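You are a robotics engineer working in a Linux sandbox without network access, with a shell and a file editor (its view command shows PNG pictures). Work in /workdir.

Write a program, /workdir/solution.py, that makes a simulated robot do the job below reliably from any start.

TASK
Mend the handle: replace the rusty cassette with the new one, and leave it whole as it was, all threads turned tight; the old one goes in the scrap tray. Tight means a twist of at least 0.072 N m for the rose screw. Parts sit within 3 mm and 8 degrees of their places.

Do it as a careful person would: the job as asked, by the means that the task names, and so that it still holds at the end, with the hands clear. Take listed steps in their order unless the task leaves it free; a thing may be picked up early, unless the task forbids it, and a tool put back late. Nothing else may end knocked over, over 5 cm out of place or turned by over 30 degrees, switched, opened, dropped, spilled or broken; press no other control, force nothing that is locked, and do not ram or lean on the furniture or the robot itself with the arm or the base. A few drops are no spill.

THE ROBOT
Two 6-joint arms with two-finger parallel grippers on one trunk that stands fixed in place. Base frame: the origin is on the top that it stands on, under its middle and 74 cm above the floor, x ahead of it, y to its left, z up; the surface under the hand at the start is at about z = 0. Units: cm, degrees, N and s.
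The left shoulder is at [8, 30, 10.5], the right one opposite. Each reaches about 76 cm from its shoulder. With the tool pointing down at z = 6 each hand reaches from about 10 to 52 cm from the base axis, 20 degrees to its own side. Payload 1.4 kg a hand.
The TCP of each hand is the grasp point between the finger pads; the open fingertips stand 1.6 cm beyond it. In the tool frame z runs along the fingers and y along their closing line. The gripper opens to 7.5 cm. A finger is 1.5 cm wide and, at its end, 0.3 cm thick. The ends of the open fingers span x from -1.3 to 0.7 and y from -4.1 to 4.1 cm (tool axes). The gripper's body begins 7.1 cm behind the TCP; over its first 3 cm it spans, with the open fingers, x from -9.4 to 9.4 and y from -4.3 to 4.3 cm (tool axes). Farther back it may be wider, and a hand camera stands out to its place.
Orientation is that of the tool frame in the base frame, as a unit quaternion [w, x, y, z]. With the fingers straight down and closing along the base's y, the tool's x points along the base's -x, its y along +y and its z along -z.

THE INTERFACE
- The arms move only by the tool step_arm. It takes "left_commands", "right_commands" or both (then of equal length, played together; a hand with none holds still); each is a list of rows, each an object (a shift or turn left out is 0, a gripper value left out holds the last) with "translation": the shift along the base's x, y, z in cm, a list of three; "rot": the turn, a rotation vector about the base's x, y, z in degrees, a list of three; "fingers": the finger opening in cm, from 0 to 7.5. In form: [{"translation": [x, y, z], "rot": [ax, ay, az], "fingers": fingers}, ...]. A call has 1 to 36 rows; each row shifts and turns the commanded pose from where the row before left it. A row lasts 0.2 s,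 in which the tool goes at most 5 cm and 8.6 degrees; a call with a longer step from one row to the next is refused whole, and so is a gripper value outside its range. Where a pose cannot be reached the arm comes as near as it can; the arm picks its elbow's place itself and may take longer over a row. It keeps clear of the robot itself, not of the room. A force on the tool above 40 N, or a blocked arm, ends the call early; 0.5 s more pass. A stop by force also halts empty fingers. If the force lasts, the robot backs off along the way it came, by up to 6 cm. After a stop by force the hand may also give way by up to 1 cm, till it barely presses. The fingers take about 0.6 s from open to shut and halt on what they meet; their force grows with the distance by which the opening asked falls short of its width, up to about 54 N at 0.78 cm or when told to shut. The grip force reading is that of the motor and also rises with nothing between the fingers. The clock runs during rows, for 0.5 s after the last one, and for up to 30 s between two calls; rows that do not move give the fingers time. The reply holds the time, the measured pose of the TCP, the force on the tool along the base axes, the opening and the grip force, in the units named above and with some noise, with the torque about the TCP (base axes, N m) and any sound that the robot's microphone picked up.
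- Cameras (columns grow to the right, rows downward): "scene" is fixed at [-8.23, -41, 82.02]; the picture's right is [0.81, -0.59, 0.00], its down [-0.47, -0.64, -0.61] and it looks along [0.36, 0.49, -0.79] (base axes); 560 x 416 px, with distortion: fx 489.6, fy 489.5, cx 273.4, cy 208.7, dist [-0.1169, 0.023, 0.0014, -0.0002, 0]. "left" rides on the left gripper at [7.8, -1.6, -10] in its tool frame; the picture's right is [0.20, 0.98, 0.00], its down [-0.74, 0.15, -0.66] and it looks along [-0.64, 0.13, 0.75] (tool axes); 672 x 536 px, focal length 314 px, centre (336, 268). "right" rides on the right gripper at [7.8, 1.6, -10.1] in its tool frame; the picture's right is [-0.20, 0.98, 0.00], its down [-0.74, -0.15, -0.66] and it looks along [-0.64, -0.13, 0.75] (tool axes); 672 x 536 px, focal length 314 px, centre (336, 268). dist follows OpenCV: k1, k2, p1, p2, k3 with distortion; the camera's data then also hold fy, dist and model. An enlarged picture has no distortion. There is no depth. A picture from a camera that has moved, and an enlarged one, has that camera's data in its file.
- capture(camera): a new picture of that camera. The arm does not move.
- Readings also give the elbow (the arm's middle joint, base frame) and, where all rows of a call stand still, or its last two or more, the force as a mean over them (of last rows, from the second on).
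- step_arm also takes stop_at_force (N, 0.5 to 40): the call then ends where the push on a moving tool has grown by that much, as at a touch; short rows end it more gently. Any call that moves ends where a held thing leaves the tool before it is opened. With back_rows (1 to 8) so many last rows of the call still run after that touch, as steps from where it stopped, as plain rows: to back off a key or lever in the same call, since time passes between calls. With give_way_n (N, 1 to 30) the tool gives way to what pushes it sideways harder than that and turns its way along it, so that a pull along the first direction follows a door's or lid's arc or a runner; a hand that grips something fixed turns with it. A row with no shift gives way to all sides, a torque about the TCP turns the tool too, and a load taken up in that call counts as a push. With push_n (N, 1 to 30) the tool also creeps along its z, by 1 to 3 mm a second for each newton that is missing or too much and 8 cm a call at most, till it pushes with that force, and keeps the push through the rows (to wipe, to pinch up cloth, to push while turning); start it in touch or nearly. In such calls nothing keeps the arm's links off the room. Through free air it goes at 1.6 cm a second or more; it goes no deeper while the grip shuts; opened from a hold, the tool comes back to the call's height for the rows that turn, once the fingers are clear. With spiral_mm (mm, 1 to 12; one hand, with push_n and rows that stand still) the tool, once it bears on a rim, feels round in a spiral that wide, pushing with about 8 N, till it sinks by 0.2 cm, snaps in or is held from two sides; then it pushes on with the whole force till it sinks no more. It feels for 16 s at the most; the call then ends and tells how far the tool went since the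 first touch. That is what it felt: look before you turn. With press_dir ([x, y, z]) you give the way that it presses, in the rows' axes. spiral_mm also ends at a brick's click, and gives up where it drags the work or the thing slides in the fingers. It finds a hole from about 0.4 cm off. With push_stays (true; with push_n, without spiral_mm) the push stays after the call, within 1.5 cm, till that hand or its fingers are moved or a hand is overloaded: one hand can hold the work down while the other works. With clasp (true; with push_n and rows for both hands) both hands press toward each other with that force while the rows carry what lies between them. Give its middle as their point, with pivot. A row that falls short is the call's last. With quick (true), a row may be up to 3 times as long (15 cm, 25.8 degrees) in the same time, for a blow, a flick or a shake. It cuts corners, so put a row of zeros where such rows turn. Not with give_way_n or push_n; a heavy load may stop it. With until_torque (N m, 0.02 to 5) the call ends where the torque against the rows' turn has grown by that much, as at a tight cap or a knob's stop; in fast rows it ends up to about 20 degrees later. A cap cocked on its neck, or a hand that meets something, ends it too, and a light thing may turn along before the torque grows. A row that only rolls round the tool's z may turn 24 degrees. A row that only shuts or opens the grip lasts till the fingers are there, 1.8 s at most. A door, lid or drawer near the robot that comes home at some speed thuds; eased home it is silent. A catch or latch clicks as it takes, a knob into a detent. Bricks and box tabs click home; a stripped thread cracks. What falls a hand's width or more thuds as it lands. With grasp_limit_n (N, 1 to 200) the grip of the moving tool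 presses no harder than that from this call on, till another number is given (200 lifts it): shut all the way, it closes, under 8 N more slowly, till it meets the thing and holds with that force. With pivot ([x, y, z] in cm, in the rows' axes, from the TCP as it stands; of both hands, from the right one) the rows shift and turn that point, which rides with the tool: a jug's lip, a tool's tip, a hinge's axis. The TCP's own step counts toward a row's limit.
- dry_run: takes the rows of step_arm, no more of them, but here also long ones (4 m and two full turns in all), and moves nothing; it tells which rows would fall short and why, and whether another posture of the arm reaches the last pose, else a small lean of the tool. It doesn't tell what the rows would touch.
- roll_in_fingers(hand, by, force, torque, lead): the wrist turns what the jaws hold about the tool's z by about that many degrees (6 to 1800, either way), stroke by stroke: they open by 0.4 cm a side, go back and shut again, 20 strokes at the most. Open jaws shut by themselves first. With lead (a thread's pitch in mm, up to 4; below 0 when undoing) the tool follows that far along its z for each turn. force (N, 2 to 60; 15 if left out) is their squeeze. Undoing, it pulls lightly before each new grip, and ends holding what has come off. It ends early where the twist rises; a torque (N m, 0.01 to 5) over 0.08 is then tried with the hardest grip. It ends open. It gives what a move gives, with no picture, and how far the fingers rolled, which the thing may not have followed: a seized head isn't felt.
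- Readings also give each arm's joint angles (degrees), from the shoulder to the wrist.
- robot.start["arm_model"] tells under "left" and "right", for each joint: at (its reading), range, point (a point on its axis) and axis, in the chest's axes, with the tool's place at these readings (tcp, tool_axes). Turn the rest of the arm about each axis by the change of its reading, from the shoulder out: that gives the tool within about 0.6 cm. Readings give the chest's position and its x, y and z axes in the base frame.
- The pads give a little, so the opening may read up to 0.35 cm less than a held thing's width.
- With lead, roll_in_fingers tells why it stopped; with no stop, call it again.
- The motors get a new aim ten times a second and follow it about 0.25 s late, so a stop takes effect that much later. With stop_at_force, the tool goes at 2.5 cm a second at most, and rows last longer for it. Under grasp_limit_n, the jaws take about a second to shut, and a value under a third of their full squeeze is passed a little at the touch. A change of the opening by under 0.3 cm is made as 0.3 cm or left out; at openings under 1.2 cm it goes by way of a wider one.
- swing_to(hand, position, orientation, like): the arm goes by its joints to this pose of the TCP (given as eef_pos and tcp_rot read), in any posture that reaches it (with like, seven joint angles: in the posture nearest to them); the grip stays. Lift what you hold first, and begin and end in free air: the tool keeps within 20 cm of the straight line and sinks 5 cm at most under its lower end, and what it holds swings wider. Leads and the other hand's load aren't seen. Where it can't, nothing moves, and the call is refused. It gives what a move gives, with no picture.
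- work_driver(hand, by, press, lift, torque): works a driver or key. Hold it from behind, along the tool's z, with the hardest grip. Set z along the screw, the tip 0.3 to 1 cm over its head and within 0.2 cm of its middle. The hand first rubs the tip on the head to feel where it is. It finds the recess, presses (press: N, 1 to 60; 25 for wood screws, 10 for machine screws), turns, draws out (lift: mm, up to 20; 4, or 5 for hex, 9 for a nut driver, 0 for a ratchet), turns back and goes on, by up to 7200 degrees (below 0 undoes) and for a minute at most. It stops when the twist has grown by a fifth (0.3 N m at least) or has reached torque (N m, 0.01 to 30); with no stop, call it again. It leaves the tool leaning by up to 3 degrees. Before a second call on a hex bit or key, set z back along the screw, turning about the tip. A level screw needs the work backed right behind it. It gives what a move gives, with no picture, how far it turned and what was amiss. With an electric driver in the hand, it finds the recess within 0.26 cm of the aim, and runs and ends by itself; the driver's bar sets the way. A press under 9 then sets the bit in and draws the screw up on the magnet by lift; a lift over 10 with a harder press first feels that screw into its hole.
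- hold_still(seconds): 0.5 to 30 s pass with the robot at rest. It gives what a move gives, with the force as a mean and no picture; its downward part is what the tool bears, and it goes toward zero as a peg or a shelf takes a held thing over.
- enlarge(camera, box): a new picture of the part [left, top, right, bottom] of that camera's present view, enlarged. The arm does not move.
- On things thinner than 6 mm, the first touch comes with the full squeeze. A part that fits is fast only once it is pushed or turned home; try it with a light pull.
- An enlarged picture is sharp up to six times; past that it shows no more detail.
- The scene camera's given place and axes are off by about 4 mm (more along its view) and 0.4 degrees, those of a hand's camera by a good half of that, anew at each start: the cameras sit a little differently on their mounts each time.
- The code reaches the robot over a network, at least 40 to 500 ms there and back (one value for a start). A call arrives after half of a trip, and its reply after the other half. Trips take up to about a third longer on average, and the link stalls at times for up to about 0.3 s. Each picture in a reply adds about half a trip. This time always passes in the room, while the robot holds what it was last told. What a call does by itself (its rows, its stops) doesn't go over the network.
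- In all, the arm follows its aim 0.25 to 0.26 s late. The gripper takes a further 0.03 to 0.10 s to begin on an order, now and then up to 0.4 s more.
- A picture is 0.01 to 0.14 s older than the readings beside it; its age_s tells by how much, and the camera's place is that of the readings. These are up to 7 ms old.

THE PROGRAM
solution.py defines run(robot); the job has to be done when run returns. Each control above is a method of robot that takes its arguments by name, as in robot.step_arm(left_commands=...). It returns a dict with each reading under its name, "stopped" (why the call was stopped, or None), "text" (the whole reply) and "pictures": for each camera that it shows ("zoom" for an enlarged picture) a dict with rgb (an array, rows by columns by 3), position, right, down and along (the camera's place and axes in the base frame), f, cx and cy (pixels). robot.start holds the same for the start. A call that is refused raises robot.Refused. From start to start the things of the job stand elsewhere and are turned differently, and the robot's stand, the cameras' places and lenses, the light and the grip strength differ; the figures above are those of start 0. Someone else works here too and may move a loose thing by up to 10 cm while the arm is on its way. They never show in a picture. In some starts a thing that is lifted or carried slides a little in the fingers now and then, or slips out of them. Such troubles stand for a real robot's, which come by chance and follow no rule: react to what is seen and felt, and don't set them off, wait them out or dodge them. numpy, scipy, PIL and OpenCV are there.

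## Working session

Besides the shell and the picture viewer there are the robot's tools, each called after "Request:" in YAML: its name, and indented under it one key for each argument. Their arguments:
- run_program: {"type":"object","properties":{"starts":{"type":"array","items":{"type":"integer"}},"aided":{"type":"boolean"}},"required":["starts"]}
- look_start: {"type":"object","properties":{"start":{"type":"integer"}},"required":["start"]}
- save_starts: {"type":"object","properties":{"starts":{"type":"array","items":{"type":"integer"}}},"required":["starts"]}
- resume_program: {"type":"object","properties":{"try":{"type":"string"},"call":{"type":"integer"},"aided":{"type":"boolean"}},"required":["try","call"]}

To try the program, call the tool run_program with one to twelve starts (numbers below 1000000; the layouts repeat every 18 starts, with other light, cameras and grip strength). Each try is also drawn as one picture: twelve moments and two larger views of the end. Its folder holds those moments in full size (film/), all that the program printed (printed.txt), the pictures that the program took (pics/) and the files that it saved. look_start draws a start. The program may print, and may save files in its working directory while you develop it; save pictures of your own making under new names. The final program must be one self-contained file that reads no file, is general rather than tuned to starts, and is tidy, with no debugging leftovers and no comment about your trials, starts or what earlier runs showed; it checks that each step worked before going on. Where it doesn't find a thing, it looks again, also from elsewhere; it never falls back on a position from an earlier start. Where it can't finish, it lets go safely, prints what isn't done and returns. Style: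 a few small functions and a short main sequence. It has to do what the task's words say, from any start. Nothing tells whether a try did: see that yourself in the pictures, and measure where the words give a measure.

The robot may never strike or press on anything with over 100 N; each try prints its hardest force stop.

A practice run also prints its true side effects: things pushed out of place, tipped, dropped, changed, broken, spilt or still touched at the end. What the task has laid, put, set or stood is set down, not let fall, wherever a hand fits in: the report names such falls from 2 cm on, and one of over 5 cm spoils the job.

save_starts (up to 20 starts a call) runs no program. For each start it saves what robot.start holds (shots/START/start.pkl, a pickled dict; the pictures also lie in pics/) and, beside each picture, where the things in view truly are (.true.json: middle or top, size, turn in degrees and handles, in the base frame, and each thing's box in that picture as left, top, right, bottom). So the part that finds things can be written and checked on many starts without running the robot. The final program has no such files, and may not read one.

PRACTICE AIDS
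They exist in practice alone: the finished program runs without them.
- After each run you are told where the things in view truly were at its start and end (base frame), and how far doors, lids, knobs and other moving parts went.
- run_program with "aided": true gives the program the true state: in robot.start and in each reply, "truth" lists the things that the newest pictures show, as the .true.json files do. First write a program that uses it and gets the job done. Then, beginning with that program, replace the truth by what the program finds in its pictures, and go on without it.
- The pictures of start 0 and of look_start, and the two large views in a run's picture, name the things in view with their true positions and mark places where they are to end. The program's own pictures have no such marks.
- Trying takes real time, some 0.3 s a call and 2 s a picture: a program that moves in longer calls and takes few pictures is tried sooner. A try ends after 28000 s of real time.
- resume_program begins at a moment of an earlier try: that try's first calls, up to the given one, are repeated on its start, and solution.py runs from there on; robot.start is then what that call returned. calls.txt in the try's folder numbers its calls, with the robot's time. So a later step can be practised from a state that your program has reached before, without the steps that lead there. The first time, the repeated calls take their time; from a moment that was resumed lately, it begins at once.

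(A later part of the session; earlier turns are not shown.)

```bash
cd /workdir && cat src/3_hand.py src/1_geo.py
```

```text
# ---------------------------------------------------------------- the arms

JOINTS = [0, 1, 3, 4, 5, 6]
SPARE = [2, 2, 2, 2, 2, 6]  # kept from the joints' ends
# How far the readings may be off: joints, camera mount, base, sag and wrist, which last, and the
# play of the tool's pose, which changes with the posture.
DOUBT = np.r_[1, .7, 1.2, 3, 3, 4, [.17] * 3, [.2] * 3, 1.5, 1.5, .7, .5, [.3] * 3, [.06] * 3, [.2] * 3]
MOUNT, PLAY = slice(6, 12), slice(19, 25)
TRAVEL = 13.6               # at this height of the TCP, hand and load clear everything


class Hand:
    """One arm, which learns from its camera how far its readings are from the truth."""

    def __init__(self, robot, side):
        self.robot, self.side = robot, side
        model, chest = robot.start["arm_model"][side], np.array(robot.start["chest position"])
        self.axis, self.point, self.zero, self.range = (
            np.array(model[key])[JOINTS] for key in ("axis", "point", "at", "range"))
        self.point = self.point + chest
        axes = Rotation.from_matrix(np.transpose(model["tool_axes"])).as_matrix()
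        self.rest = pose(model["tcp"] + chest, axes)
        self.origin = np.zeros(3)
        self.error, self.cov, self.learnt_at = np.zeros(len(DOUBT)), np.diag(DOUBT ** 2), np.zeros(6)
        self.heard = ""
        self.take(robot.start)
        self.aim = self.read
        self.wide = self.view(robot.start["pictures"][side])

    def take(self, reply):
        w, x, y, z = reply[self.side + "_tcp_rot"]
        self.read = pose(reply[self.side + "_eef_pos"], Rotation.from_quat([x, y, z, w]).as_matrix())
        self.q = np.array(reply[self.side + "_joint angles"])[JOINTS]
        self.width = reply[self.side + "_grip_width"]
        self.force = np.array(reply.get(self.side + "_mean force", reply[self.side + "_force"]))
        self.twist = reply[self.side + "_moment"][2]
        self.heard += str(reply.get("heard", ""))
        self.stopped = reply.get("stopped")
        self.reply = reply  #DEV

    def chain(self, q):
        """The tool's pose at these joint angles, and each joint's axis and place."""
        T, axes, points = np.eye(4), [], []
        for axis, point, turn in zip(self.axis, self.point, q - self.zero):
            axes.append(T[:3, :3] @ axis)
            points.append(apply(T, point))
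            T = T @ about(point, axis * turn)
        return T @ self.rest, np.array(axes), np.array(points)

    def joints(self, read):
        """The joint angles for a pose, or None."""
        q, azimuth = self.zero.copy(), heading(read[:3, 3] - self.point[0])
        q[0], q[5] = azimuth * self.axis[0, 2], wrap(yaw_of(read) - azimuth) * self.axis[5, 2]
        for _ in range(12):
            T, axes, points = self.chain(q)
            miss = np.r_[read[:3, 3] - T[:3, 3], rotvec(read[:3, :3] @ T[:3, :3].T)]
            if abs(miss).max() < .01:
                return q
            J = np.r_[np.radians(np.cross(axes, T[:3, 3] - points)).T, axes.T]
            step = np.linalg.solve(J.T @ J + 1e-6 * np.eye(6), J.T @ miss)
            q = q + step * min(1, 25 / abs(step).max())
        return None

    def fading(self, q):
        keep = np.ones(len(DOUBT))
        keep[PLAY] = np.exp(-norm((q - self.learnt_at) * [1, 1, 1, 1, 1, .2]) / 15)
        return keep

    def true(self, read, q, error=None):
        """Where the tool truly is when it reads so."""
        e = self.error * self.fading(q) if error is None else error
        _, axes, points = self.chain(q)
        turns = e[:6].copy()
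        turns[1] += e[15] * (norm(points[3, :2] - points[0, :2]) / 35 - 1)
        T = pose(e[12:15] - self.origin)
        for axis, point, turn in zip(axes, points, turns):
            T = T @ about(point, axis * turn)
        T = T @ pose(e[16:19] @ [axes[4], np.cross(axes[5], axes[4]), axes[5]]) @ read
        return pose(T[:3, 3] + e[19:22], rot(e[22:25]) @ T[:3, :3])

    @property
    def tool(self):
        return self.true(self.read, self.q)

    @property
    def base(self):
        return self.point[0] - self.origin

    def order(self, goal):
        """The reading at which the tool truly is at the goal, and its joint angles or None."""
        read, q = pose(self.origin) @ goal, self.q
        for _ in range(2):
            read = read @ inv(self.true(read, q)) @ goal
            q = self.joints(read)
            if q is None:
                return read, None
        return read @ inv(self.true(read, q)) @ goal, q

    def reaches(self, goal):
        q = self.order(goal)[1]
        return q is not None and q[2] > 20 and np.all(np.minimum(q - self.range[:, 0], self.range[:, 1] - q) > SPARE)

    def effort(self, goal):
        """Grows with the reach and with the wrist's roll."""
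        out = goal[:2, 3] - self.base[:2]
        return norm(out) / 2 + abs(wrap(yaw_of(goal) - heading(out))) / 15

    def within_reach(self, goal):
        """The goal, leant outward as far as the arm needs that."""
        x, y = unit(goal[:2, 3] - self.base[:2])
        for lean in range(0, 46, 3):
            leant = about(goal[:3, 3], [lean * y, -lean * x, 0]) @ goal
            if self.reaches(leant):
                return leant
        raise Failed(f"the {self.side} hand cannot reach {goal[:3, 3].round(1)}")

    def hover(self, T, height):
        return self.within_reach(raised(T, height - T[2, 3]))

    # ---- moving

    def step(self, rows, **options):
        """Plays rows while the other hand holds its pose. Tells whether they ran to the end."""
        for i in range(0, len(rows), 36):
            commands = {side + "_commands": [{}] * len(rows[i:i + 36]) for side in ("left", "right")}
            commands[self.side + "_commands"] = rows[i:i + 36]
            reply = self.robot.step_arm(**commands, **options)
            self.take(reply)
            if self.stopped or "out of reach" in reply["text"]:
                print("   stop:", (reply["stopped"] or reply["text"].split("out of reach")[1].split("\n")[0])[:200 - 120 * bool(self.stopped)], self.tool[:3, 3])  #DEV
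                self.aim = self.read
                return False
        return True

    def rows(self, goals, speed=2.5, turn=8.4):
        """The rows that lead straight from goal to goal."""
        rows = []
        for goal in goals:
            read = self.order(goal)[0]
            rows += rows_between(self.aim, read, speed, turn)
            self.aim = read
        return rows

    def follow(self, goals, speed=2.5, **options):
        return self.step(self.rows(goals, speed) + [{}], **options)

    def travel(self, goal, fingers=None):
        """Up, across and down to the goal, leaning outward wherever the arm needs that."""
        goals = [self.within_reach(goal)]
        if norm((goal - self.tool)[:2, 3]) > 1.5 or abs(wrap(yaw_of(goal) - yaw_of(self.tool))) > 20:
            height = max(TRAVEL, goal[2, 3])
            a, b = (self.order(self.hover(T, height))[1] for T in (self.tool, goal))
            way = np.linspace(a, b, int(abs(b - a).max() / 24) + 2)
            goals = [self.hover(self.true(self.chain(q)[0], q), height) for q in way] + goals
        rows = self.rows(goals, 3)
        if fingers is not None:
            rows[len(rows) // 2]["fingers"] = fingers
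        if not self.step(rows + [{}]):
            raise Failed(f"the {self.side} hand was stopped on its way")

    def move(self, goal, **options):
        return self.follow([goal], **options)

    def settle(self, goal, within=.07):
        """In free air: takes out what the soft joints have left of the way to the goal."""
        read = self.order(goal)[0]
        rows = rows_between(self.aim, read)
        self.aim = read
        if norm(rows[0]["translation"]) > .03 or norm(rows[0]["rot"]) > .2:
            self.step(rows + [{}])
        for gain in (.9, .7, .6):
            shift, turn = read[:3, 3] - self.read[:3, 3], rotvec(read[:3, :3] @ self.read[:3, :3].T)
            if norm(shift) < within and norm(turn) < .7:
                break
            self.step(rows_between(pose(), nudge(gain * np.r_[shift, turn])) + [{}])

    def rise(self, height):
        self.move(self.hover(self.tool, max(height, self.tool[2, 3])), speed=.8)

    def stand_aside(self):
        """Folds the arm to its own side, where it is out of the other's way."""
        self.travel(flat(*self.base[:2], 0, 40 * np.sign(self.point[0, 1])) @ pose([24, 0, 15], down(0)), fingers=7.5)

    def grip(self, opening):
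        self.step([{"fingers": opening}, {}, {}])

    # ---- seeing

    def view(self, picture):
        view = View(picture)
        view.mount = inv(self.read) @ view.T
        view.T = self.camera(view)
        return view

    def camera(self, view):
        return self.tool @ view.mount @ nudge(self.error[MOUNT])

    def look(self):
        self.wide = self.view(self.robot.capture(camera=self.side)["pictures"][self.side])
        return self.wide

    def zoom(self, points, margin):
        """An enlarged picture of the points and so many cm round them."""
        wide, points = self.wide, np.reshape(points, (-1, 3))
        wide.T = self.camera(wide)
        pixels = np.clip(wide.project(points), 0, wide.size)
        span = np.ptp(pixels, axis=0) + 2 * margin * wide.scale(points.mean(0))
        half = wide.size / 2 * np.clip(max(span / wide.size), 1 / 6, .9)
        middle = np.clip((pixels.min(0) + pixels.max(0)) / 2, half, wide.size - half)
        box = [int(round(edge)) for edge in np.r_[middle - half, middle + half]]
        return self.view(self.robot.enlarge(camera=self.side, box=box)["pictures"]["zoom"])

    def learn(self, view, misfit):
        """Kalman update of the arm's errors by misfit(tool, camera), unless that is implausible."""
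        keep = self.fading(self.q)
        root = np.linalg.cholesky(self.cov * np.outer(keep, keep) + np.diag(DOUBT ** 2 * (1 - keep ** 2) + 1e-10))

        def residuals(z):
            error = self.error * keep + root @ z
            tool = self.true(self.read, self.q, error)
            return np.r_[misfit(tool, tool @ view.mount @ nudge(error[MOUNT])), z]

        fit = least_squares(residuals, np.zeros(len(DOUBT)), method="lm", ftol=1e-3)
        self.cost = fit.cost  #DEV
        if fit.cost > 14:
            return False
        self.error, self.learnt_at = self.error * keep + root @ fit.x, self.q
        self.cov = root @ inv(fit.jac.T @ fit.jac) @ root.T
        view.T = self.camera(view)
        return True

    def sight_door(self, first=False):
        """Corrects the arm's errors by the door's edges. Tells whether enough of them were seen."""
        view = self.look()
        before = self.tool  #DEV
        if first:
            view.T = inv(match_door(view, grid(*[np.arange(-5, 5, .5)] * 2, [0], [-8, -4, 0, 4, 8]))) @ view.T
        edges = door_edges(view, 24 if first else 10)
        for kept in [edges] + [edges[:i] + edges[i + 1:] for i in range(len(edges))]:
            if len(kept) >= (3 if first else 2) and self.learn(view, lambda _, camera: edge_misfit(camera, kept)):
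                print("   door", self.side, len(kept), "of", len(edges), round(self.cost, 1), self.tool[:3, 3] - before[:3, 3], rotvec(self.tool[:3, :3] @ before[:3, :3].T))  #DEV
                return True
        print("   door NOT SEEN", self.side, len(edges)); dump("nodoor", self, view)  #DEV
        return False

    def turn_to(self, goal):
        """Under a sideways load, which the readings do not show: turns the tool as the goal, by the door's edges."""
        view, tool = self.look(), self.tool
        edges = door_edges(view, 10)

        def residuals(x):
            camera = pose(x[:3]) @ about(tool[:3, 3], x[3:]) @ view.T
            return np.r_[edge_misfit(camera, edges) if edges else [], x / [.1, .1, .1, .4, .4, .4]]

        fit = least_squares(residuals, np.zeros(6), loss="soft_l1")
        turn = rotvec(goal[:3, :3] @ tool[:3, :3].T) - fit.x[3:]
        print("   turn", len(edges), round(fit.cost, 1), "read", (tool - goal)[:3, 3], "bend", fit.x, "turn", turn, self.force); dump("turn", self, view, goal=goal); self.turn = turn  #DEV
        self.step(rows_between(pose(), nudge(np.r_[0, 0, 0, turn])))

    def sight_tip(self, side):
        """Corrects the camera's place on the hand by one fingertip."""
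        corner = np.array([.57, side * (self.width / 2 + .15), TIP])
        view = self.zoom(apply(self.tool, corner), 0)
        pixel = fingertip(view)
        dump("tip", self, view)  #DEV
        return pixel is not None and self.learn(
            view, lambda tool, camera: (view.project(apply(tool, corner), camera) - pixel) / 2.5)


def rows_between(a, b, longest=4.5, widest=8.4):
    shift, turn = b[:3, 3] - a[:3, 3], rotvec(b[:3, :3] @ a[:3, :3].T)
    count = int(max(norm(shift) / longest, norm(turn) / widest)) + 1
    return [{"translation": (shift / count).tolist(), "rot": (turn / count).tolist()} for _ in range(count)]


"""Replace the rusty spring cassette of a door handle.

Lever and cover are pulled off, the screws are undone with the fingertips and travel in the rose
plate, the cassettes are swapped, and all is put back. Units are cm, degrees and N. Poses are 4x4
matrices in the door's frame: the base's axes, with the origin on the table under the spindle.
"""
from contextlib import suppress
from dataclasses import dataclass
from itertools import chain, groupby, islice

import cv2
import numpy as np
from numpy.linalg import inv, norm
from scipy import ndimage
from scipy.optimize import least_squares
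from scipy.spatial.transform import Rotation

DOOR_TOP, PLATE_TOP, SPINDLE_TOP = 3.5, 5.3, 8.5
DOOR = np.array([[-7, -6, DOOR_TOP], [7, -6, DOOR_TOP], [7, 15, DOOR_TOP], [-7, 15, DOOR_TOP]])
SCREWS = (1.8, -1.8)        # their places along y
PITCH, THREAD = .08, 6.6    # a screw's rise a turn, and its turns from tight to loose
TIGHT_TOP, LOOSE_TOP = 5.7, 6.2   # the height of a screw's top
TIP = 1.6                   # from the TCP to the fingertips
TIGHT = 0.072               # N m


class Failed(Exception):
    """A step did not work."""


class Stuck(Failed):
    """A part does not come off."""


# ---------------------------------------------------------------- geometry

def rot(vector):
    return cv2.Rodrigues(np.radians(np.asarray(vector, float)))[0]


def rotvec(R):
    return np.degrees(cv2.Rodrigues(R)[0].ravel())


def pose(p=(0, 0, 0), R=np.eye(3)):
    T = np.eye(4)
    T[:3, :3], T[:3, 3] = R, p
    return T


def flat(x, y, z, yaw=0):
    return pose([x, y, z], rot([0, 0, yaw]))


def nudge(x):
    return pose(x[:3], rot(x[3:6]))


def about(point, vector):
    R = rot(vector)
    return pose(point - R @ point, R)


def raised(T, dz):
    return pose([0, 0, dz]) @ T


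def down(yaw, lean=0):
    """Fingers down, the camera looking toward yaw, and the fingers leaning that way."""
    return rot([0, 0, yaw]) @ rot([0, -lean, 0]) @ np.diag([-1.0, 1, -1])


def apply(T, points):
    return np.asarray(points, float) @ T[:3, :3].T + T[:3, 3]


def unit(v):
    return v / np.maximum(norm(v, axis=-1, keepdims=True), 1e-9)


def wrap(angle, period=360):
    return (angle + period / 2) % period - period / 2


def heading(v):
    return np.degrees(np.arctan2(v[1], v[0]))


def yaw_of(T):
    return heading(T[:, 1]) - 90


def tilt_of(T):
    return np.degrees(np.arccos(np.clip(T[2, 2], -1, 1)))


def grid(*axes):
    return np.stack(np.meshgrid(*axes, indexing="ij"), -1).reshape(-1, len(axes))


def outside(points, x0, x1, y0, y1):
    """How far the points lie outside a rectangle, seen from above."""
    x, y = points[..., 0], points[..., 1]
    return np.hypot(x - np.clip(x, x0, x1), y - np.clip(y, y0, y1))
```

```bash
cd /workdir && cat src/2_see.py src/2_shape.py
```

```text
# ---------------------------------------------------------------- pictures

class View:
    """A picture with its camera's pose T; log holds the colours' logarithms."""

    def __init__(self, picture):
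        u, _, vt = np.linalg.svd(np.transpose([picture["right"], picture["down"], picture["along"]]))
        self.T = pose(picture["position"], u @ vt)
        self.f, self.centre = picture["f"], np.array([picture["cx"], picture["cy"]]) - .5
        rgb = np.ascontiguousarray(picture["rgb"])
        if picture.get("dist") is not None:
            K = np.array([[self.f, 0, self.centre[0]], [0, picture["fy"], self.centre[1]], [0, 0, 1]])
            rgb = cv2.undistort(rgb, K, np.array(picture["dist"], float))
        self.size = np.array(rgb.shape[1::-1])
        self.log = np.log(rgb.astype(np.float32) + 8)

    def project(self, points, camera=None):
        c = apply(inv(self.T if camera is None else camera), points)
        return self.centre + self.f * c[..., :2] / np.maximum(c[..., 2:], .5)

    def rays(self, pixels):
        xy = (np.asarray(pixels, float) - self.centre) / self.f
        return np.concatenate([xy, np.ones_like(xy[..., :1])], -1)

    def hit(self, pixels, z, camera=None):
        """Where the pixels' rays meet the plane at height z."""
        T = self.T if camera is None else camera
        rays = self.rays(pixels) @ T[:3, :3].T
        return T[:3, 3] + rays * (z - T[2, 3]) / rays[..., 2:]

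    def shows(self, pixels, margin=3):
        return np.all((pixels > margin) & (pixels < self.size - 1 - margin), axis=-1)

    def scale(self, point):
        """Pixels a cm at the point."""
        return self.f / max(apply(inv(self.T), point)[2], 1)

    def blurred(self, sigma):
        return cv2.GaussianBlur(self.log, (0, 0), sigma)


def sample(image, pixels):
    return np.concatenate([cv2.remap(image, rows, None, cv2.INTER_LINEAR, borderMode=cv2.BORDER_REPLICATE)
                           for rows in np.array_split(pixels.astype(np.float32), len(pixels) // 30000 + 1)])


def placed(points, places):
    """The points at each of the places (x, y, z, yaw)."""
    turned = (points[:, 0] + 1j * points[:, 1]) * np.exp(1j * np.radians(places[:, 3:]))
    return np.stack([turned.real, turned.imag, 0 * turned.real + points[:, 2]], -1) + places[:, None, :3]


def mean_at(view, image, points, places, unseen):
    """For each place, the image's mean over the points."""
    pixels = view.project(placed(points, places))
    return np.where(view.shows(pixels), sample(image, pixels), unseen).mean(1)


def match_door(view, places):
    """The place that best shows a white slab with a dark brown handle on it and none round it."""
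    image = view.blurred(1)
    pale, light = image[..., 2] - image[..., 0], image[..., 1]
    bright = light > np.percentile(light, 60) - .7
    wood, white = np.percentile(pale[bright], [20, 97])
    slab = np.clip((pale - wood) / (white - wood) * 3 - 1, 0, 1).astype(np.float32) * bright
    brown = (~bright & (pale < (wood + white) / 2)).astype(np.float32)
    table = (1 - slab) * np.where(bright, 1, .5).astype(np.float32)
    points = grid(np.arange(-8, 8.1, 2), np.linspace(-7, 16, 12), [DOOR_TOP])
    within = outside(points, -7, 7, -6, 15) == 0
    handle = np.r_[grid([-1.5, 0, 1.5], [-1.5, 0, 1.5], [6.1]), grid([0], np.arange(11), [9.8])]
    score = (mean_at(view, slab, points[within], places, .4) + mean_at(view, table, points[~within], places, .5)
             + .7 * mean_at(view, brown, handle, places, .2))
    return flat(*places[score.argmax()])


def door_edges(view, reach):
    """The edges of the door's top, each as (number, two rays through it, its doubt in pixels)."""
    image = view.blurred(.8)
    pixels = view.project(grid(np.linspace(-5, 5, 15), np.linspace(-4, 13, 21), [DOOR_TOP]))
    pixels = pixels[view.shows(pixels)]
    if len(pixels) < 10:
        return []
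    colours = sample(image, pixels[None])[0]
    white = np.median(colours[colours[:, 2] >= np.percentile(colours[:, 2], 90) - .2], axis=0)
    edges = []
    for k in range(4):
        a, b = DOOR[k], DOOR[(k + 1) % 4]
        points = np.linspace(a, b, 100)[2:-2]
        points = points[view.shows(view.project(points), -reach / 2)]
        pixels = view.project(points)
        if len(points) < 12 or norm(pixels[-1] - pixels[0]) < 30:
            continue
        normal = unit(pixels[-1] - pixels[0])[::-1] * [1, -1]
        normal *= np.sign(normal @ (view.project(points[0] + np.cross(b - a, [0, 0, .01])) - pixels[0]))
        face = np.mean((view.project(points - [0, 0, DOOR_TOP]) - pixels) @ normal)
        found = white_edge(view, image, white, pixels[0], pixels[-1], normal, reach, face > 4)
        if found is not None:
            edges.append((k, unit(view.rays(found)), .3 if face < 0 else 3 if face < 5 else .6))
    return edges


def white_edge(view, image, white, start, end, normal, reach, innermost):
    """Two pixels on the straight line near start-end at which the white ends, or None."""
    count = int(norm(end - start) / 3)
    base, offsets, each = np.linspace(start, end, count), np.arange(-reach - 6, reach + 7), np.arange(count)
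    pixels = base[:, None] + offsets[:, None] * normal
    profile = sample(image, pixels)
    drop = -np.gradient(profile[..., 1:].mean(-1), axis=1)
    inner, outer = np.roll(profile, 3, 1), np.roll(profile, -4, 1)
    votes = (np.clip(drop / .03, 0, 1) * view.shows(pixels) * (outer[..., 0] > inner[..., 0] - .8)
             * (abs(inner[..., 2] - inner[..., 0] - white[2] + white[0]) < .13) * (inner[..., 2] > white[2] - .6))
    ends = grid(*[np.arange(2 * reach + 1) + 6] * 2)
    lines = np.rint(np.linspace(ends[:, 0], ends[:, 1], count).T).astype(int)
    score = (votes * (1 + drop))[each, lines].sum(1)
    best, rivals = score.argmax(), score * np.all(ends < ends[score.argmax()] - 3, axis=1)
    if innermost and rivals.max() > score[best] / 2:
        best = rivals.argmax()
    near = lines[best][:, None] + np.arange(-2, 3)
    peak = near[each, drop[each[:, None], near].argmax(1)]
    before, at, after = (drop[each, peak + i] for i in (-1, 0, 1))
    offset = offsets[peak] + (before - after) / 2 / np.minimum(before - 2 * at + after, -1e-6)
    good = (votes[each, peak] > .4) & (at >= before) & (at >= after)
    for tolerance in (1.5, 1, .7, .7):
        if good.sum() < max(10, count / 6):
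            return None
        line = np.polyfit(each[good], offset[good], 1)
        good &= abs(np.polyval(line, each) - offset) < tolerance
    along = each[good].mean() + each[good].std() * np.array([-1, 1])
    return start + np.outer(along / (count - 1), end - start) + np.outer(np.polyval(line, along), normal)


def edge_misfit(camera, edges):
    return np.concatenate([rays @ camera[:3, :3].T @ unit(np.cross(DOOR[k] - camera[:3, 3], DOOR[(k + 1) % 4] - DOOR[k]))
                           * 314 / doubt for k, rays, doubt in edges])


def fingertip(view):
    """The pixel of the near corner of the dark finger in an enlarged picture, or None."""
    red = view.blurred(1.5)[..., 0]
    finger, ground = np.percentile(red, [8, 60])
    labels, _ = ndimage.label(red < .35 * finger + .65 * ground)
    if not labels[-1].any():
        return None
    rows, columns = np.nonzero(labels == np.bincount(labels[-1][labels[-1] > 0]).argmax())
    points = view.hit(np.c_[columns, rows], TIP, view.mount)
    front = points[:, 0].max()
    if not .3 < np.ptp(points[points[:, 0] > front - .4, 1]) < .85:
        return None
    return view.project([front, points[points[:, 0] > front - .06, 1].mean(), TIP], view.mount)


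# ---------------------------------------------------------------- shapes

def ring(radius, z, y=0, count=48):
    a = np.arange(count) * 2 * np.pi / count
    return np.c_[radius * np.cos(a), y + radius * np.sin(a), z + 0 * a]


def drum(*profile):
    return np.concatenate([ring(radius, z) for radius, z in profile])


def square(side, z):
    return apply(flat(0, 0, z, 45), ring(side / 2 ** .5, 0, count=4))


def bar(half, bottom, top, length, bevel):
    return np.r_[grid([-half, half], [0, length - bevel], [bottom + bevel, top - bevel]),
                 grid([bevel - half, half - bevel], [0, length - bevel], [bottom, top]),
                 grid([bevel - half, half - bevel], [length], [bottom + bevel, top - bevel])]


def along(loops, step=.1):
    """Points at even steps along closed lines, and the line's direction at each."""
    points, directions = [], []
    for loop in loops:
        sides = np.roll(loop, -1, 0) - loop
        ends = np.cumsum(norm(sides, axis=1))
        at = np.arange(step / 2, ends[-1], step)
        side = np.searchsorted(ends, at)
        directions.append(unit(sides[side]))
        points.append(loop[side] + sides[side] - (ends[side] - at)[:, None] * directions[-1])
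    return np.concatenate(points), np.concatenate(directions)


def outline(view, T, bodies):
    """The outline of convex bodies at T as the view shows it, in their own frame."""
    pixels = [view.project(apply(T, body)).astype(np.float32) for body in bodies]
    hulls = [cv2.convexHull(each, returnPoints=False).ravel() for each in pixels]
    parts = []
    for body, hull in zip(bodies, hulls):
        points, directions = along([body[hull]])
        free = [all(cv2.pointPolygonTest(each[other], tuple(pixel), True) < 1 for each, other in zip(pixels, hulls))
                for pixel in view.project(apply(T, points))]
        parts.append((points[free], directions[free]))
    return tuple(map(np.concatenate, zip(*parts)))


def slopes(view, sigma):
    """The colours' gradients as complex numbers, in units of the picture's grain."""
    down_, right = np.gradient(view.blurred(sigma), axis=(0, 1))
    slope = right + 1j * down_
    return slope / (3 * np.median(norm(slope[::4, ::4], axis=-1)) + .003)


def sample_complex(image, pixels):
    return sample(image.real, pixels) + 1j * sample(image.imag, pixels)


def normals(view, points, directions):
    return unit(view.project(points + .01 * directions) - view.project(points)) @ [1j, -1]


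def on_edges(view, T, lines, places, blur):
    """For each of the places in the frame T, how well the lines run along edges there, up to 1."""
    slope = slopes(view, 1.5)
    field = ndimage.gaussian_filter((slope ** 2).sum(-1) / (norm(slope, axis=-1) ** 2 + 1), blur)
    points, ahead = (apply(T, placed(each, places)) for each in (lines[0], lines[0] + lines[1]))
    pixels = view.project(points)
    score = (sample_complex(field, pixels) / normals(view, points, ahead - points) ** 2).real
    return (score * view.shows(pixels)).mean(1)


def peaks(places, score, apart, least):
    """Up to three of the places that score best and lie apart, as poses."""
    for _ in range(3):
        if score.max() > least:
            best = places[score.argmax()]
            peaks.score = score.max()  #DEV
            yield flat(*best)
            score = np.where(norm(places[:, :2] - best[:2], axis=1) < apart, -1, score)


def matches(view, T, lines, places, blur, least=-1):
    """The poses near T at which the lines run best along edges."""
    score = on_edges(view, T, lines, places, blur * view.scale(T[:3, 3]))
    return (T @ place for place in peaks(places, score, .25, least))


def nearest_edges(view, slope, points, directions, reach):
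    """For each point of a line: whether an edge runs near it, its pixel, and the way to its brighter side."""
    normal, offsets = normals(view, points, directions), np.arange(-reach - 1, reach + 2)
    across = np.c_[normal.real, normal.imag]
    pixels = view.project(points)[:, None] + offsets[:, None] * across[:, None]
    turned = sample_complex(slope, pixels) / normal[:, None, None]
    strength, sideways = norm(turned.real, axis=-1), norm(turned.imag, axis=-1)
    crests = ((strength >= np.roll(strength, 1, 1)) & (strength >= np.roll(strength, -1, 1)) & (strength > .7)
              & (sideways < .5 * strength) & (abs(offsets) <= reach) & view.shows(pixels))
    each, peak = np.arange(len(points)), np.argmax(crests * np.log1p(strength) / (1 + (offsets / reach) ** 2), 1)
    before, at, after = (strength[each, peak + i] for i in (-1, 0, 1))
    shift = np.clip((before - after) / 2 / np.minimum(before - 2 * at + after, -1e-6), -1, 1)
    brighter = np.sign(turned.real[each, peak].sum(-1))
    return crests[each, peak], pixels[each, peak] + shift[:, None] * across, brighter[:, None] * across


def fit_edges(view, T, lines_at, doubt):
    """Fits a pose near T, and how far light bleeds over edges. Gives it and the share of the lines seen."""
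    slope, x, doubt = slopes(view, 1.2), np.zeros(7), np.r_[doubt, 1]
    for reach in (8, 5, 3, 2):
        now = T @ nudge(x)
        points, directions = lines_at(now)
        seen, edge, across = nearest_edges(view, slope, apply(now, points), directions @ now[:3, :3].T, reach)

        def misfit(x):
            return ((view.project(apply(T @ nudge(x), points)) - edge) * across).sum(1)[seen] - x[6]

        for _ in range(2):
            weight = 1 / (1 + (3 * misfit(x) / reach) ** 2)
            x = least_squares(lambda x: np.r_[weight * misfit(x) / 2.5, x / doubt], x, method="lm", ftol=1e-3).x
    fit_edges.x = x  #DEV
    return T @ nudge(x), np.sum(abs(misfit(x)) < 1.5) / len(points)


@dataclass(eq=False)
class Part:
    """A thing whose frame T lies at the middle of its underside, and has no yaw when it is mounted."""
    name: str
    colours: tuple          # the least and most logarithms of red and blue over green, and of green over the picture's
    radius: float
    height: float
    seat: float = 0         # the height of its underside when mounted
    tip: float = 0          # the fingertips' height over its underside when it is held
    box: tuple = (0, 0, 0, 0)   # seen from above, it reaches its radius beyond this rectangle
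    bodies: tuple = ()      # convex clouds of points
    marks: tuple = ()       # closed lines on its top
    period: int = 180       # it is the same after this turn
    turns: tuple = (0,)     # the yaws at which it is sought
    yaws: tuple = tuple(range(-180, 180, 15))   # from where it can be gripped
    snaps: bool = False     # it is a push fit
    T: np.ndarray = None

    def mounted(self):
        return [flat(0, 0, self.seat, yaw) for yaw in range(0, 360, self.period)]

    def solid(self):
        return (self.T, *self.box, self.radius, self.T[2, 3] + max(self.height, 1.7))

    def band(self, low, high, step):
        """Points at its top's height that lie between low and high beyond its outline."""
        x0, x1, y0, y1 = np.add(self.box, np.array([-1, 1, -1, 1]) * (self.radius + high))
        points = grid(*(np.linspace(a, b, int((b - a) / step) + 2) for a, b in ((x0, x1), (y0, y1))), [self.height])
        beyond = outside(points, *self.box) - self.radius
        return points[(beyond >= low) & (beyond <= high + .01)]

    def lines(self, view, T, marks=None):
        lines = [outline(view, T, self.bodies)] + [along([mark]) for mark in self.marks[:marks]]
        return tuple(map(np.concatenate, zip(*lines)))

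    def fits(self, view, T, reach, turn, count):
        """So many poses, at most reach and turn from T, that fit its edges, each with the share that it explains."""
        shifts, doubt = np.linspace(-reach, reach, 2 * int(reach / .12) + 1), np.array([.5, .5, .4, 4, 4, 6])
        lines = [each[::3] for each in self.lines(view, T, marks=1 if turn > 15 else None)]
        places = grid(shifts, shifts, [0], range(-12, 13, 2) if any(self.box) else [0])
        for T in islice(matches(view, T, lines, places, .08), count):
            if self.marks:  # the first is round, and the others tell its yaw
                T, share = fit_edges(view, T, lambda T: self.lines(view, T, marks=1), doubt * [1, 1, 1, 1, 1, .01])
            if self.marks[1:]:
                T = next(matches(view, T, along(self.marks[1:]), grid([0], [0], [0], range(-turn, turn + 1, 2)), .03))
            if len(self.marks) != 1:
                T, share = fit_edges(view, T, lambda T: self.lines(view, T), doubt)
            yield T, share

    def measure(self, view, guesses, reach, turn):
        """Its pose by its edges, near one of the guesses, or None."""
        best, most = None, .45
        for T, share in chain.from_iterable(self.fits(view, T, reach, turn, 1 if i else 3) for i, T in enumerate(guesses)):
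            if share > most + .02:
                best, most = T, share
            if most > .8:
                break
        self.share = most  #DEV
        return best

    def alike(self, view):
        """How like the part's colour each pixel is, up to 1."""
        image = view.blurred(.8)
        colours = np.dstack([image[..., [0, 2]] - image[..., 1:2], image[..., 1] - np.percentile(image[..., 1], 60)])
        return np.exp(-norm((colours - np.clip(colours, *self.colours)) / [.1, .1, .2], axis=-1) ** 2).astype(np.float32)

    def likely(self, view, places):
        """The places at which the picture looks like the part, the best first."""
        alike, step = self.alike(view), 1.6 if self.box[0] else .8
        places = places[view.shows(view.project(places[:, :3])) & (unit(view.T[:3, 3] - places[:, :3])[:, 2] > .55)]
        within = mean_at(view, alike, self.band(-9, -.3, step), places, .3) if len(places) else np.zeros(0)
        places, within = places[within > .4], within[within > .4]
        if not len(places):
            return []
        score = within - mean_at(view, alike, self.band(.8, 1.9, step), places, .1)
        if not any(self.box):
            score += on_edges(view, np.eye(4), along([ring(self.radius, self.height)], .4), places, 2)
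        return list(peaks(places, score, 2, .35))


class Tray(Part):
    def mounted(self):
        return []

    def measure(self, view, guesses, reach, turn):
        """Its pose by the ground over which its colour is seen both at the floor and at the rim, or None."""
        ground = grid(*[np.arange(-10, 10, .2)] * 2, [0], [0]) + [*guesses[0][:2, 3], 0, 0]
        covered = mean_at(view, self.alike(view), grid([0], [0], [0, self.height]), ground, 0) > .75
        covered = ndimage.binary_opening(covered.reshape(100, 100), iterations=2).ravel()
        if covered.sum() < 1200:
            return None
        centre, sides, yaw = cv2.minAreaRect(ground[covered, :2].astype(np.float32))
        self.share = sides  #DEV
        if abs(np.sort(sides) - [10, 12]).max() < 2.5:
            return flat(*centre, 0, yaw + 90 * (sides[1] > sides[0]))


def screw_head(view, T):
    """Where in the frame T the top of a screw's head is; not a number if none is seen."""
    found = T
    for x, y, step in ((1.8, .5, .025), (.04, .04, .008)):
        places = grid(np.arange(-x, x, step), np.arange(-y, y, step), [0], [0])
        found = next(matches(view, found, along([ring(.29, 0), ring(.36, 0)], .06), places, .015, .4), None)
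        if found is None:
            return np.full(3, np.nan)
    return (inv(T) @ found)[:3, 3]


def screw_heads(view, T, top):
    """How far each screw's head seems to be from its place in the frame T, with its top at that height."""
    return [screw_head(view, T @ pose([0, y, top])) for y in SCREWS]


def handle_parts():
    brown = (.25, -1.5, -3), (.65, -.5, -1.05)
    cassette = dict(radius=2.44, height=1, seat=3.5, tip=.15, bodies=(drum((2.44, 0), (2.44, 1)),),
                    marks=(ring(2.44, 1), square(.86, 1), *(ring(.3, 1, y) for y in SCREWS)))
    corners = grid([-5.3, 5.3], [-4.3, 4.3], [0])
    return [
        Part("lever", brown, 1, 4, 6.1, 2, (0, 0, 0, 10), period=360, turns=range(0, 360, 10), yaws=(-90, 90), snaps=True,
             bodies=(drum((1.2, 0), (1.2, .3)), drum((1, 0), (1, 3.88), (.85, 4.03)), bar(.85, 2.85, 3.82, 11, .2))),
        Part("cover", brown, 2.84, 2.6, 3.5, .9, period=360, snaps=True,
             bodies=(drum((2.83, 0), (2.85, 2.25), (2.7, 2.6)),), marks=(ring(.68, 2.6),)),
        Part("plate", ((-.1, -.2, -.8), (.15, .1, -.15)), 2.5, .8, 4.5, .3,
             yaws=(*range(-45, 46, 15), *range(135, 226, 15)),
             bodies=(drum((2.5, 0), (2.5, .8)),), marks=(ring(2.5, .8), square(.86, .8))),
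        Part("rusty cassette", ((.5, -1.2, -1.5), (1, -.5, -.2)), **cassette),
        Part("new cassette", ((-2, .15, -1.5), (-.25, 1, .5)), **cassette),
        Tray("tray", ((.9, -1.3, -3), (2.5, .3, 1)), .7, 2.2, box=(-5.3, 5.3, -4.3, 4.3), turns=range(0, 180, 10),
             bodies=(np.concatenate([corner + drum((.7, 0), (.7, 2.2)) for corner in corners]),))]


def on_spindle(T):
    return norm(T[:2, 3]) < .6


def resting(part, origin, yaw=0):
    """The places (x, y, z, yaw) on the table and the door at which a part may lie."""
    step = .8 if any(part.box) else .35
    places = grid(np.arange(4, 58, step), np.arange(-54, 46, step), [0], np.add(part.turns, yaw)) - np.r_[origin, 0]
    places[outside(places, -7, 7, -6, 15) == 0, 2] = DOOR_TOP
    return places
```

```bash
cd /workdir && cat src/dev.py src/dev_end.py; echo ----; cat b0.py; echo ----; cat b2.py; echo ---; cat b1.py; echo ---; cat fine.sh; cat bs.py
```

```text
import pickle, copy, time
np.set_printoptions(precision=2, suppress=True, linewidth=200)
import builtins
def print(*a, **k):
    if "OFFLINE" in globals(): return builtins.print(*a, **k)
    with open("log.txt", "a") as f: builtins.print(*a, **k, file=f)
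    if a and str(a[0]).startswith(("The ", "A screw", "Not done", "RESULT")): builtins.print(*a, **k)
DUMPS = [0]
TRUTH = {}
def dump(name, hand, view, **more):
    DUMPS[0] += 1
    v = dict(view.__dict__); v["log"] = cv2.imencode(".png", np.rint(np.exp(view.log) - 8).clip(0, 255).astype(np.uint8))[1]
    v = {k: x for k, x in v.items() if k in ("T", "f", "centre", "size", "log", "mount")}
    pickle.dump(dict(view=v, tool=hand.tool, side=hand.side, width=hand.width, origin=hand.origin, error=hand.error, truth=TRUTH.get("now"), **more), open(f"d{DUMPS[0]:03d}_{name}.pkl", "wb"))
class Spy:
    def __init__(s, robot): s.r = robot; s.start = pickle.load(open(f'/workdir/runs/{RESUME[0]}/start.pkl', 'rb')) if RESUME else robot.start; pickle.dump(dict(s.start), open('start.pkl', 'wb')); s.Refused = robot.Refused; s.n = 0; TRUTH["start"] = robot.start.get("truth")
    def __getattr__(s, name):
        def call(**k):
            r = getattr(s.r, name)(**k); s.n += 1
            if "truth" in r and r.get("pictures"): TRUTH["now"] = r["truth"]; TRUTH.setdefault("last", {t["name"]: t for t in TRUTH["start"] or []}).update({t["name"]: t for t in r["truth"]})
            if r.get("heard"): print("   HEARD", r["heard"], "at", r.get("time_s"))
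            if "time_s" in r: TRUTH["t"] = r["time_s"]
            TRUTH["n"] = s.n
            return r
        return call
def true_things(word):
    return [(t["centre"], t["yaw"], t.get("tilt")) for t in TRUTH.get("now") or [] if word in t["name"] and "centre" in t]
STATE = {}
NAMES = {"lever": "door lever", "cover": "rose cover", "plate": "rose plate", "tray": "scrap tray"}
def spindle():
    c = [t for t in TRUTH["start"] if t["name"] == "rose cover"][0]["centre"]
    return np.array([c[0], c[1], 0])
def true_pose(name, truth=None):
    for t in truth or TRUTH.get("now") or []:
        if t["name"] == NAMES.get(name, name) and "centre" in t:
            T = flat(*(np.r_[t["centre"][:2], t["foot_top_z"][0]] - spindle()), t["yaw"] + (0 if name == "tray" else 90))
            return T @ pose([0, -4.93, 0]) if name == "lever" else T
RESUME = None   # (run folder, step)
def _checkpoints():
    depth, count = [0], [0]
    def wrap_(f):
        def g(job, *a, **k):
            if depth[0]: return f(job, *a, **k)
            count[0] += 1
            if RESUME and count[0] == 1:
                wides = {h.side: h.wide for h in job.hands}
                s = pickle.load(open(f"/workdir/runs/{RESUME[0]}/step{RESUME[1]:02d}.pkl", "rb"))
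                for h, d in zip(job.hands, s["hands"]): h.__dict__.update(d)
                for p, T in zip(job.parts + [job.tray], s["parts"]): p.T = T
                job.__dict__.update(s["job"]); job.hand = None if s["hand"] is None else job.hands[s["hand"]]
                TRUTH.update(s["truth"]); job.robot.n = TRUTH["n"]
                for h in job.hands: h.wide = wides[h.side]
            if RESUME and count[0] < RESUME[1]: return
            pickle.dump(dict(hands=[{k: v for k, v in h.__dict__.items() if k not in ("robot", "reply")} | {"wide": None} for h in job.hands], parts=[p.T for p in job.parts + [job.tray]], truth=TRUTH,
                job={k: v for k, v in job.__dict__.items() if k in ("origin", "held")}, hand=None if job.hand is None else job.hands.index(job.hand)), open(f"step{count[0]:02d}.pkl", "wb"))
            print(f"=== STEP {count[0]} {getattr(f, 'n', f.__name__)} after call {TRUTH.get('n')} t {TRUTH.get('t')}")
            depth[0] += 1
            try: return f(job, *a, **k)
            finally: depth[0] -= 1
        return g
    for n in ("survey", "find", "bring", "undo", "tighten"): setattr(Job, n, wrap_(getattr(Job, n)))
def report(job, part, view, T, found):
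    true = true_pose(part.name) if TRUTH.get("start") else None
    dump("wide" if T is None else "held" if job.held is not None and part is not job.tray else "locate", job.hand, view, part=part.name, T=T, found=found, true=true)
    if T is None: return
    show = lambda A: None if A is None else f"{A[:3, 3]} {yaw_of(A):.0f}"
    print("   see", part.name, show(T), "->", None if found is None else f"{(found - T)[:3, 3]} {rotvec(found[:3, :3] @ T[:3, :3].T).round(1)}", np.round(getattr(part, "share", 0), 2),
          "| err", None if found is None or true is None else f"{(found - true)[:3, 3].round(1)} {wrap(yaw_of(found) - yaw_of(true), part.period):.0f}", true_things(NAMES.get(part.name, part.name)) if found is None else "")
def screws(hand, note, pic=False):
    if not TRUTH.get("start"): return
    hand.zoom([0, 0, 5.5], 3.5)
    S = spindle()
    print(f"{note:14s}", [((np.array(t["centre"]) - S).round(2).tolist(), t["tilt"], t["foot_top_z"][0]) + ((t["yaw"],) if "screw" not in t["name"] or pic else ()) for t in TRUTH["now"] if t["name"] in ("rose screw", "rose plate", "new cassette")], hand.force)
_checkpoints()
_run = run
def run(robot):
    try: _run(robot); print("RESULT ended", TRUTH["t"])
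    except Failed as e: print("RESULT failed", e, TRUTH["t"])
    except Exception as e:
        import traceback
        print(traceback.format_exc()); print("RESULT CRASH", repr(e)[:100], TRUTH.get("t"))
----
N,LIMIT,SPEEDS,ERRS,LIFTS=150,2400,[1.1,.4,.1],[0,0,.04],[.1,.3,1.1]
----
import json
def tr():
    S=spindle()
    return sorted([[*(np.array(t["centre"])-S).round(1).tolist(),t["tilt"],t["foot_top_z"][0],t["yaw"]] for t in TRUTH["now"] if t["name"]=="rose screw"],key=lambda t:-t[1])
def bench(self,place):
    global dump
    dump=lambda *a,**k:None
    hand=self.hand; rng=np.random.default_rng(int(abs(self.origin).sum()*1e4)); out=open("out.txt","w"); t0=time.time()
    self.lower(raised(place,3)@inv(self.held),.3); self.lower(raised(place,1.4)@inv(self.held),.3); lift=None
    for k in range(N):
        speed,err=rng.choice(SPEEDS),rng.choice(ERRS); miss=np.r_[rng.uniform(-err,err,2),0]
        view=hand.zoom(apply(hand.tool@self.held,self.plate.bodies[0]),.6); T=self.plate.measure(view,[hand.tool@self.held],.3,6); a=tr()
        if T is None: break
        self.held=inv(hand.tool)@T
        first,second=screw_heads(view,T,1.2)
        if not norm(first-second)<.7:
            builtins.print(json.dumps(dict(k=k,lift=lift,a=a,lost=1)),file=out); break
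        if norm(first-second)>.15: miss*=0
        yaw,off=np.clip(np.degrees((first-second)[0]/3.6),-5,5),place[:3,:3]@(first+second)/2
        push=-np.sign(off)*[1,1,0]
        x,y,_=np.clip(np.degrees((off-miss+push*.04*(1-abs(yaw)/6))/HANGS),-3,3)
        goal=pose(.3*push)@about(place[:3,3]+[0,0,.4],[-y,x,0])@place@flat(0,0,0,yaw)@inv(self.held)
        hand.move(raised(goal,1.1)); hand.turn_to(goal)
        hand.move(raised(goal,.15),speed=speed); f=hand.force; hand.zoom([0,0,5.5],3.5); b=tr()
        builtins.print(json.dumps(dict(k=k,lift=lift,a=a,b=b,speed=speed,miss=miss[:2].tolist(),own=[(place[:3,:3]@o)[:2].tolist() for o in (first,second)[::1 if place[0,0]>0 else -1]],push=push[:2].tolist(),trim=[-y,x,yaw],turn=hand.turn.tolist(),cam=yaw_of(hand.tool),f=f.tolist())),file=out,flush=True)
        if len(b)<2 or max(q[3] for q in b)>30 or time.time()-t0>LIMIT: break
        lift=dict(speed=rng.choice(LIFTS),push=rng.choice([-.3,0,.3],2).tolist(),yaw=rng.uniform(-1.5,1.5))
        level=pose([*lift["push"],0])@place@flat(0,0,0,lift["yaw"])@inv(self.held)
        hand.step(hand.rows([raised(level,.15)])+[{}]+hand.rows([raised(level,1.2)],lift["speed"])+[{}])
    out.close(); raise Done
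class Done(Exception): pass
Job.lower_screws=bench
_p=Job.park
Job.park=lambda job,part: job.mount(part) if part is job.plate else _p(job,part)
---
RESUME=("055_start202",15)
def tr(hand):
    hand.zoom([0,0,5.5],3.5); S=spindle()
    return sorted([(*(np.array(t["centre"])-S).round(1),t["tilt"],t["foot_top_z"][0],t["yaw"]) for t in TRUTH["now"] if t["name"]=="rose screw"],key=lambda t:-t[1])
def bench(self,place):
    hand=self.hand; rng=np.random.default_rng(SEED); out=open("out.txt","w")
    self.lower(raised(place,3)@inv(self.held),.3); self.lower(raised(place,1.6)@inv(self.held),.3)
    for k in range(N):
        speed,pre,err=METHODS[k%len(METHODS)]; push=None; miss=np.r_[rng.uniform(-err,err,2),0]
        for it in range(2):
            self.see_held(self.plate)
            first,second=screw_heads(self.view,hand.tool@self.held,1.2)
            if not norm(first-second)<.7: builtins.print("LOST",file=out); out.close(); raise Done
            yaw,off=np.clip(np.degrees((first-second)[0]/3.6),-5,5),place[:3,:3]@(first+second)/2
            push=-np.sign(off)*[1,1,0] if push is None else push
            x,y,_=np.clip(np.degrees((off-miss+(pre>0)*push*.04*(1-abs(yaw)/6))/HANGS),-3,3)
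            goal=pose(pre*push)@about(place[:3,3]+[0,0,.4],[-y,x,0])@place@flat(0,0,0,yaw)@inv(self.held)
            hand.move(raised(goal,1.1)); hand.turn_to(goal)
        a=tr(hand); hand.move(raised(goal,.15),speed=speed); f=hand.force; b=tr(hand)
        level=pose(pre*push)@place@inv(self.held)
        hand.move(raised(level,.15)); hand.move(raised(level,1.1),speed=.25); c=tr(hand)
        sh=lambda a,b:" ".join(f"{q[2]}/{q[3]}/{wrap(q[4]-p[4]):.0f}" for p,q in zip(a,b))
        builtins.print(k,speed,pre,miss[:2],"own",first[:2],second[:2],"push",push[:2].astype(int),f"t {-y:.1f} {x:.1f} {yaw:.1f} |",sh(a,b),"|",sh(b,c),file=out,flush=True)
        if len(c)<2 or max(q[2] for q in c)>30: break
    out.close(); raise Done
class Done(Exception): pass
Job.lower_screws=bench
_m = Job.mount
def mount(job, part):
    _m(job, part)
    if part is job.plate:
        for k in range(4): _m(job, part)
Job.mount = mount
---
cat > solution.py <<F
import numpy as np
SIDE="$1"
def run(robot):
    out=[]
    def go(rows,**k): return robot.step_arm(**{SIDE+"_commands":rows,("left" if SIDE=="right" else "right")+"_commands":[{}]*len(rows)},**k)
    def T(s):
        r=robot.enlarge(camera=SIDE,box=[250,215,420,351])
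        t=sorted((t for t in r["truth"] if t["name"] in("rose screw","rose plate","rusty cassette","new cassette") and t["centre"][2]>2),key=lambda t:(t["name"],-t["centre"][1]))
        out.append(str(s[SIDE+"_eef_pos"])+str(s[SIDE+"_force"])+" | ".join(f'{x["centre"]} {x["tilt"]}/{x["foot_top_z"][0]}/{x["yaw"]:.0f}' for x in t))
    T(robot.start)
    for rows in $2:
        T(go([r if isinstance(r,dict) else {"translation":[0,0,r] if np.isscalar(r) else r} for r in rows]+[{}]))
    open("out.txt","w").write("\n".join(out)+"\n")
F
import json,glob,sys,numpy as np
np.set_printoptions(precision=2,suppress=True)
for f in sorted(glob.glob(f'runs/{sys.argv[1]}*/out.txt')):
    print(f[5:-8])
    for l in open(f):
        r=json.loads(l); L=r['lift']; lf='first' if not L else f"L{L['speed']} {np.sign(L['push']).astype(int)} {L['yaw']:.1f}"
        a=' '.join(f'{q[3]}/{q[4]}' for q in r['a'])
        if 'lost' in r: print('  ',lf,a,'LOST'); continue
        ok=len(r['b'])==2 and all(q[3]==0 and q[4]==3.3 for q in r['b'])
        if len(sys.argv)>2 and ok: print('.',end=''); continue
        b='ok' if ok else ' '.join(f'{q[3]}/{q[4]}@{q[0]},{q[1]}' for q in r['b'])
        print(' ',' '.join(f"{lf} {a} own{np.ravel(r['own'])} p{np.array(r['push'],int)} t{np.round(r['trim'],1)} m{np.array(r['miss']) if any(r['miss']) else ''} v{r['speed']} -> {b}".split()))
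```

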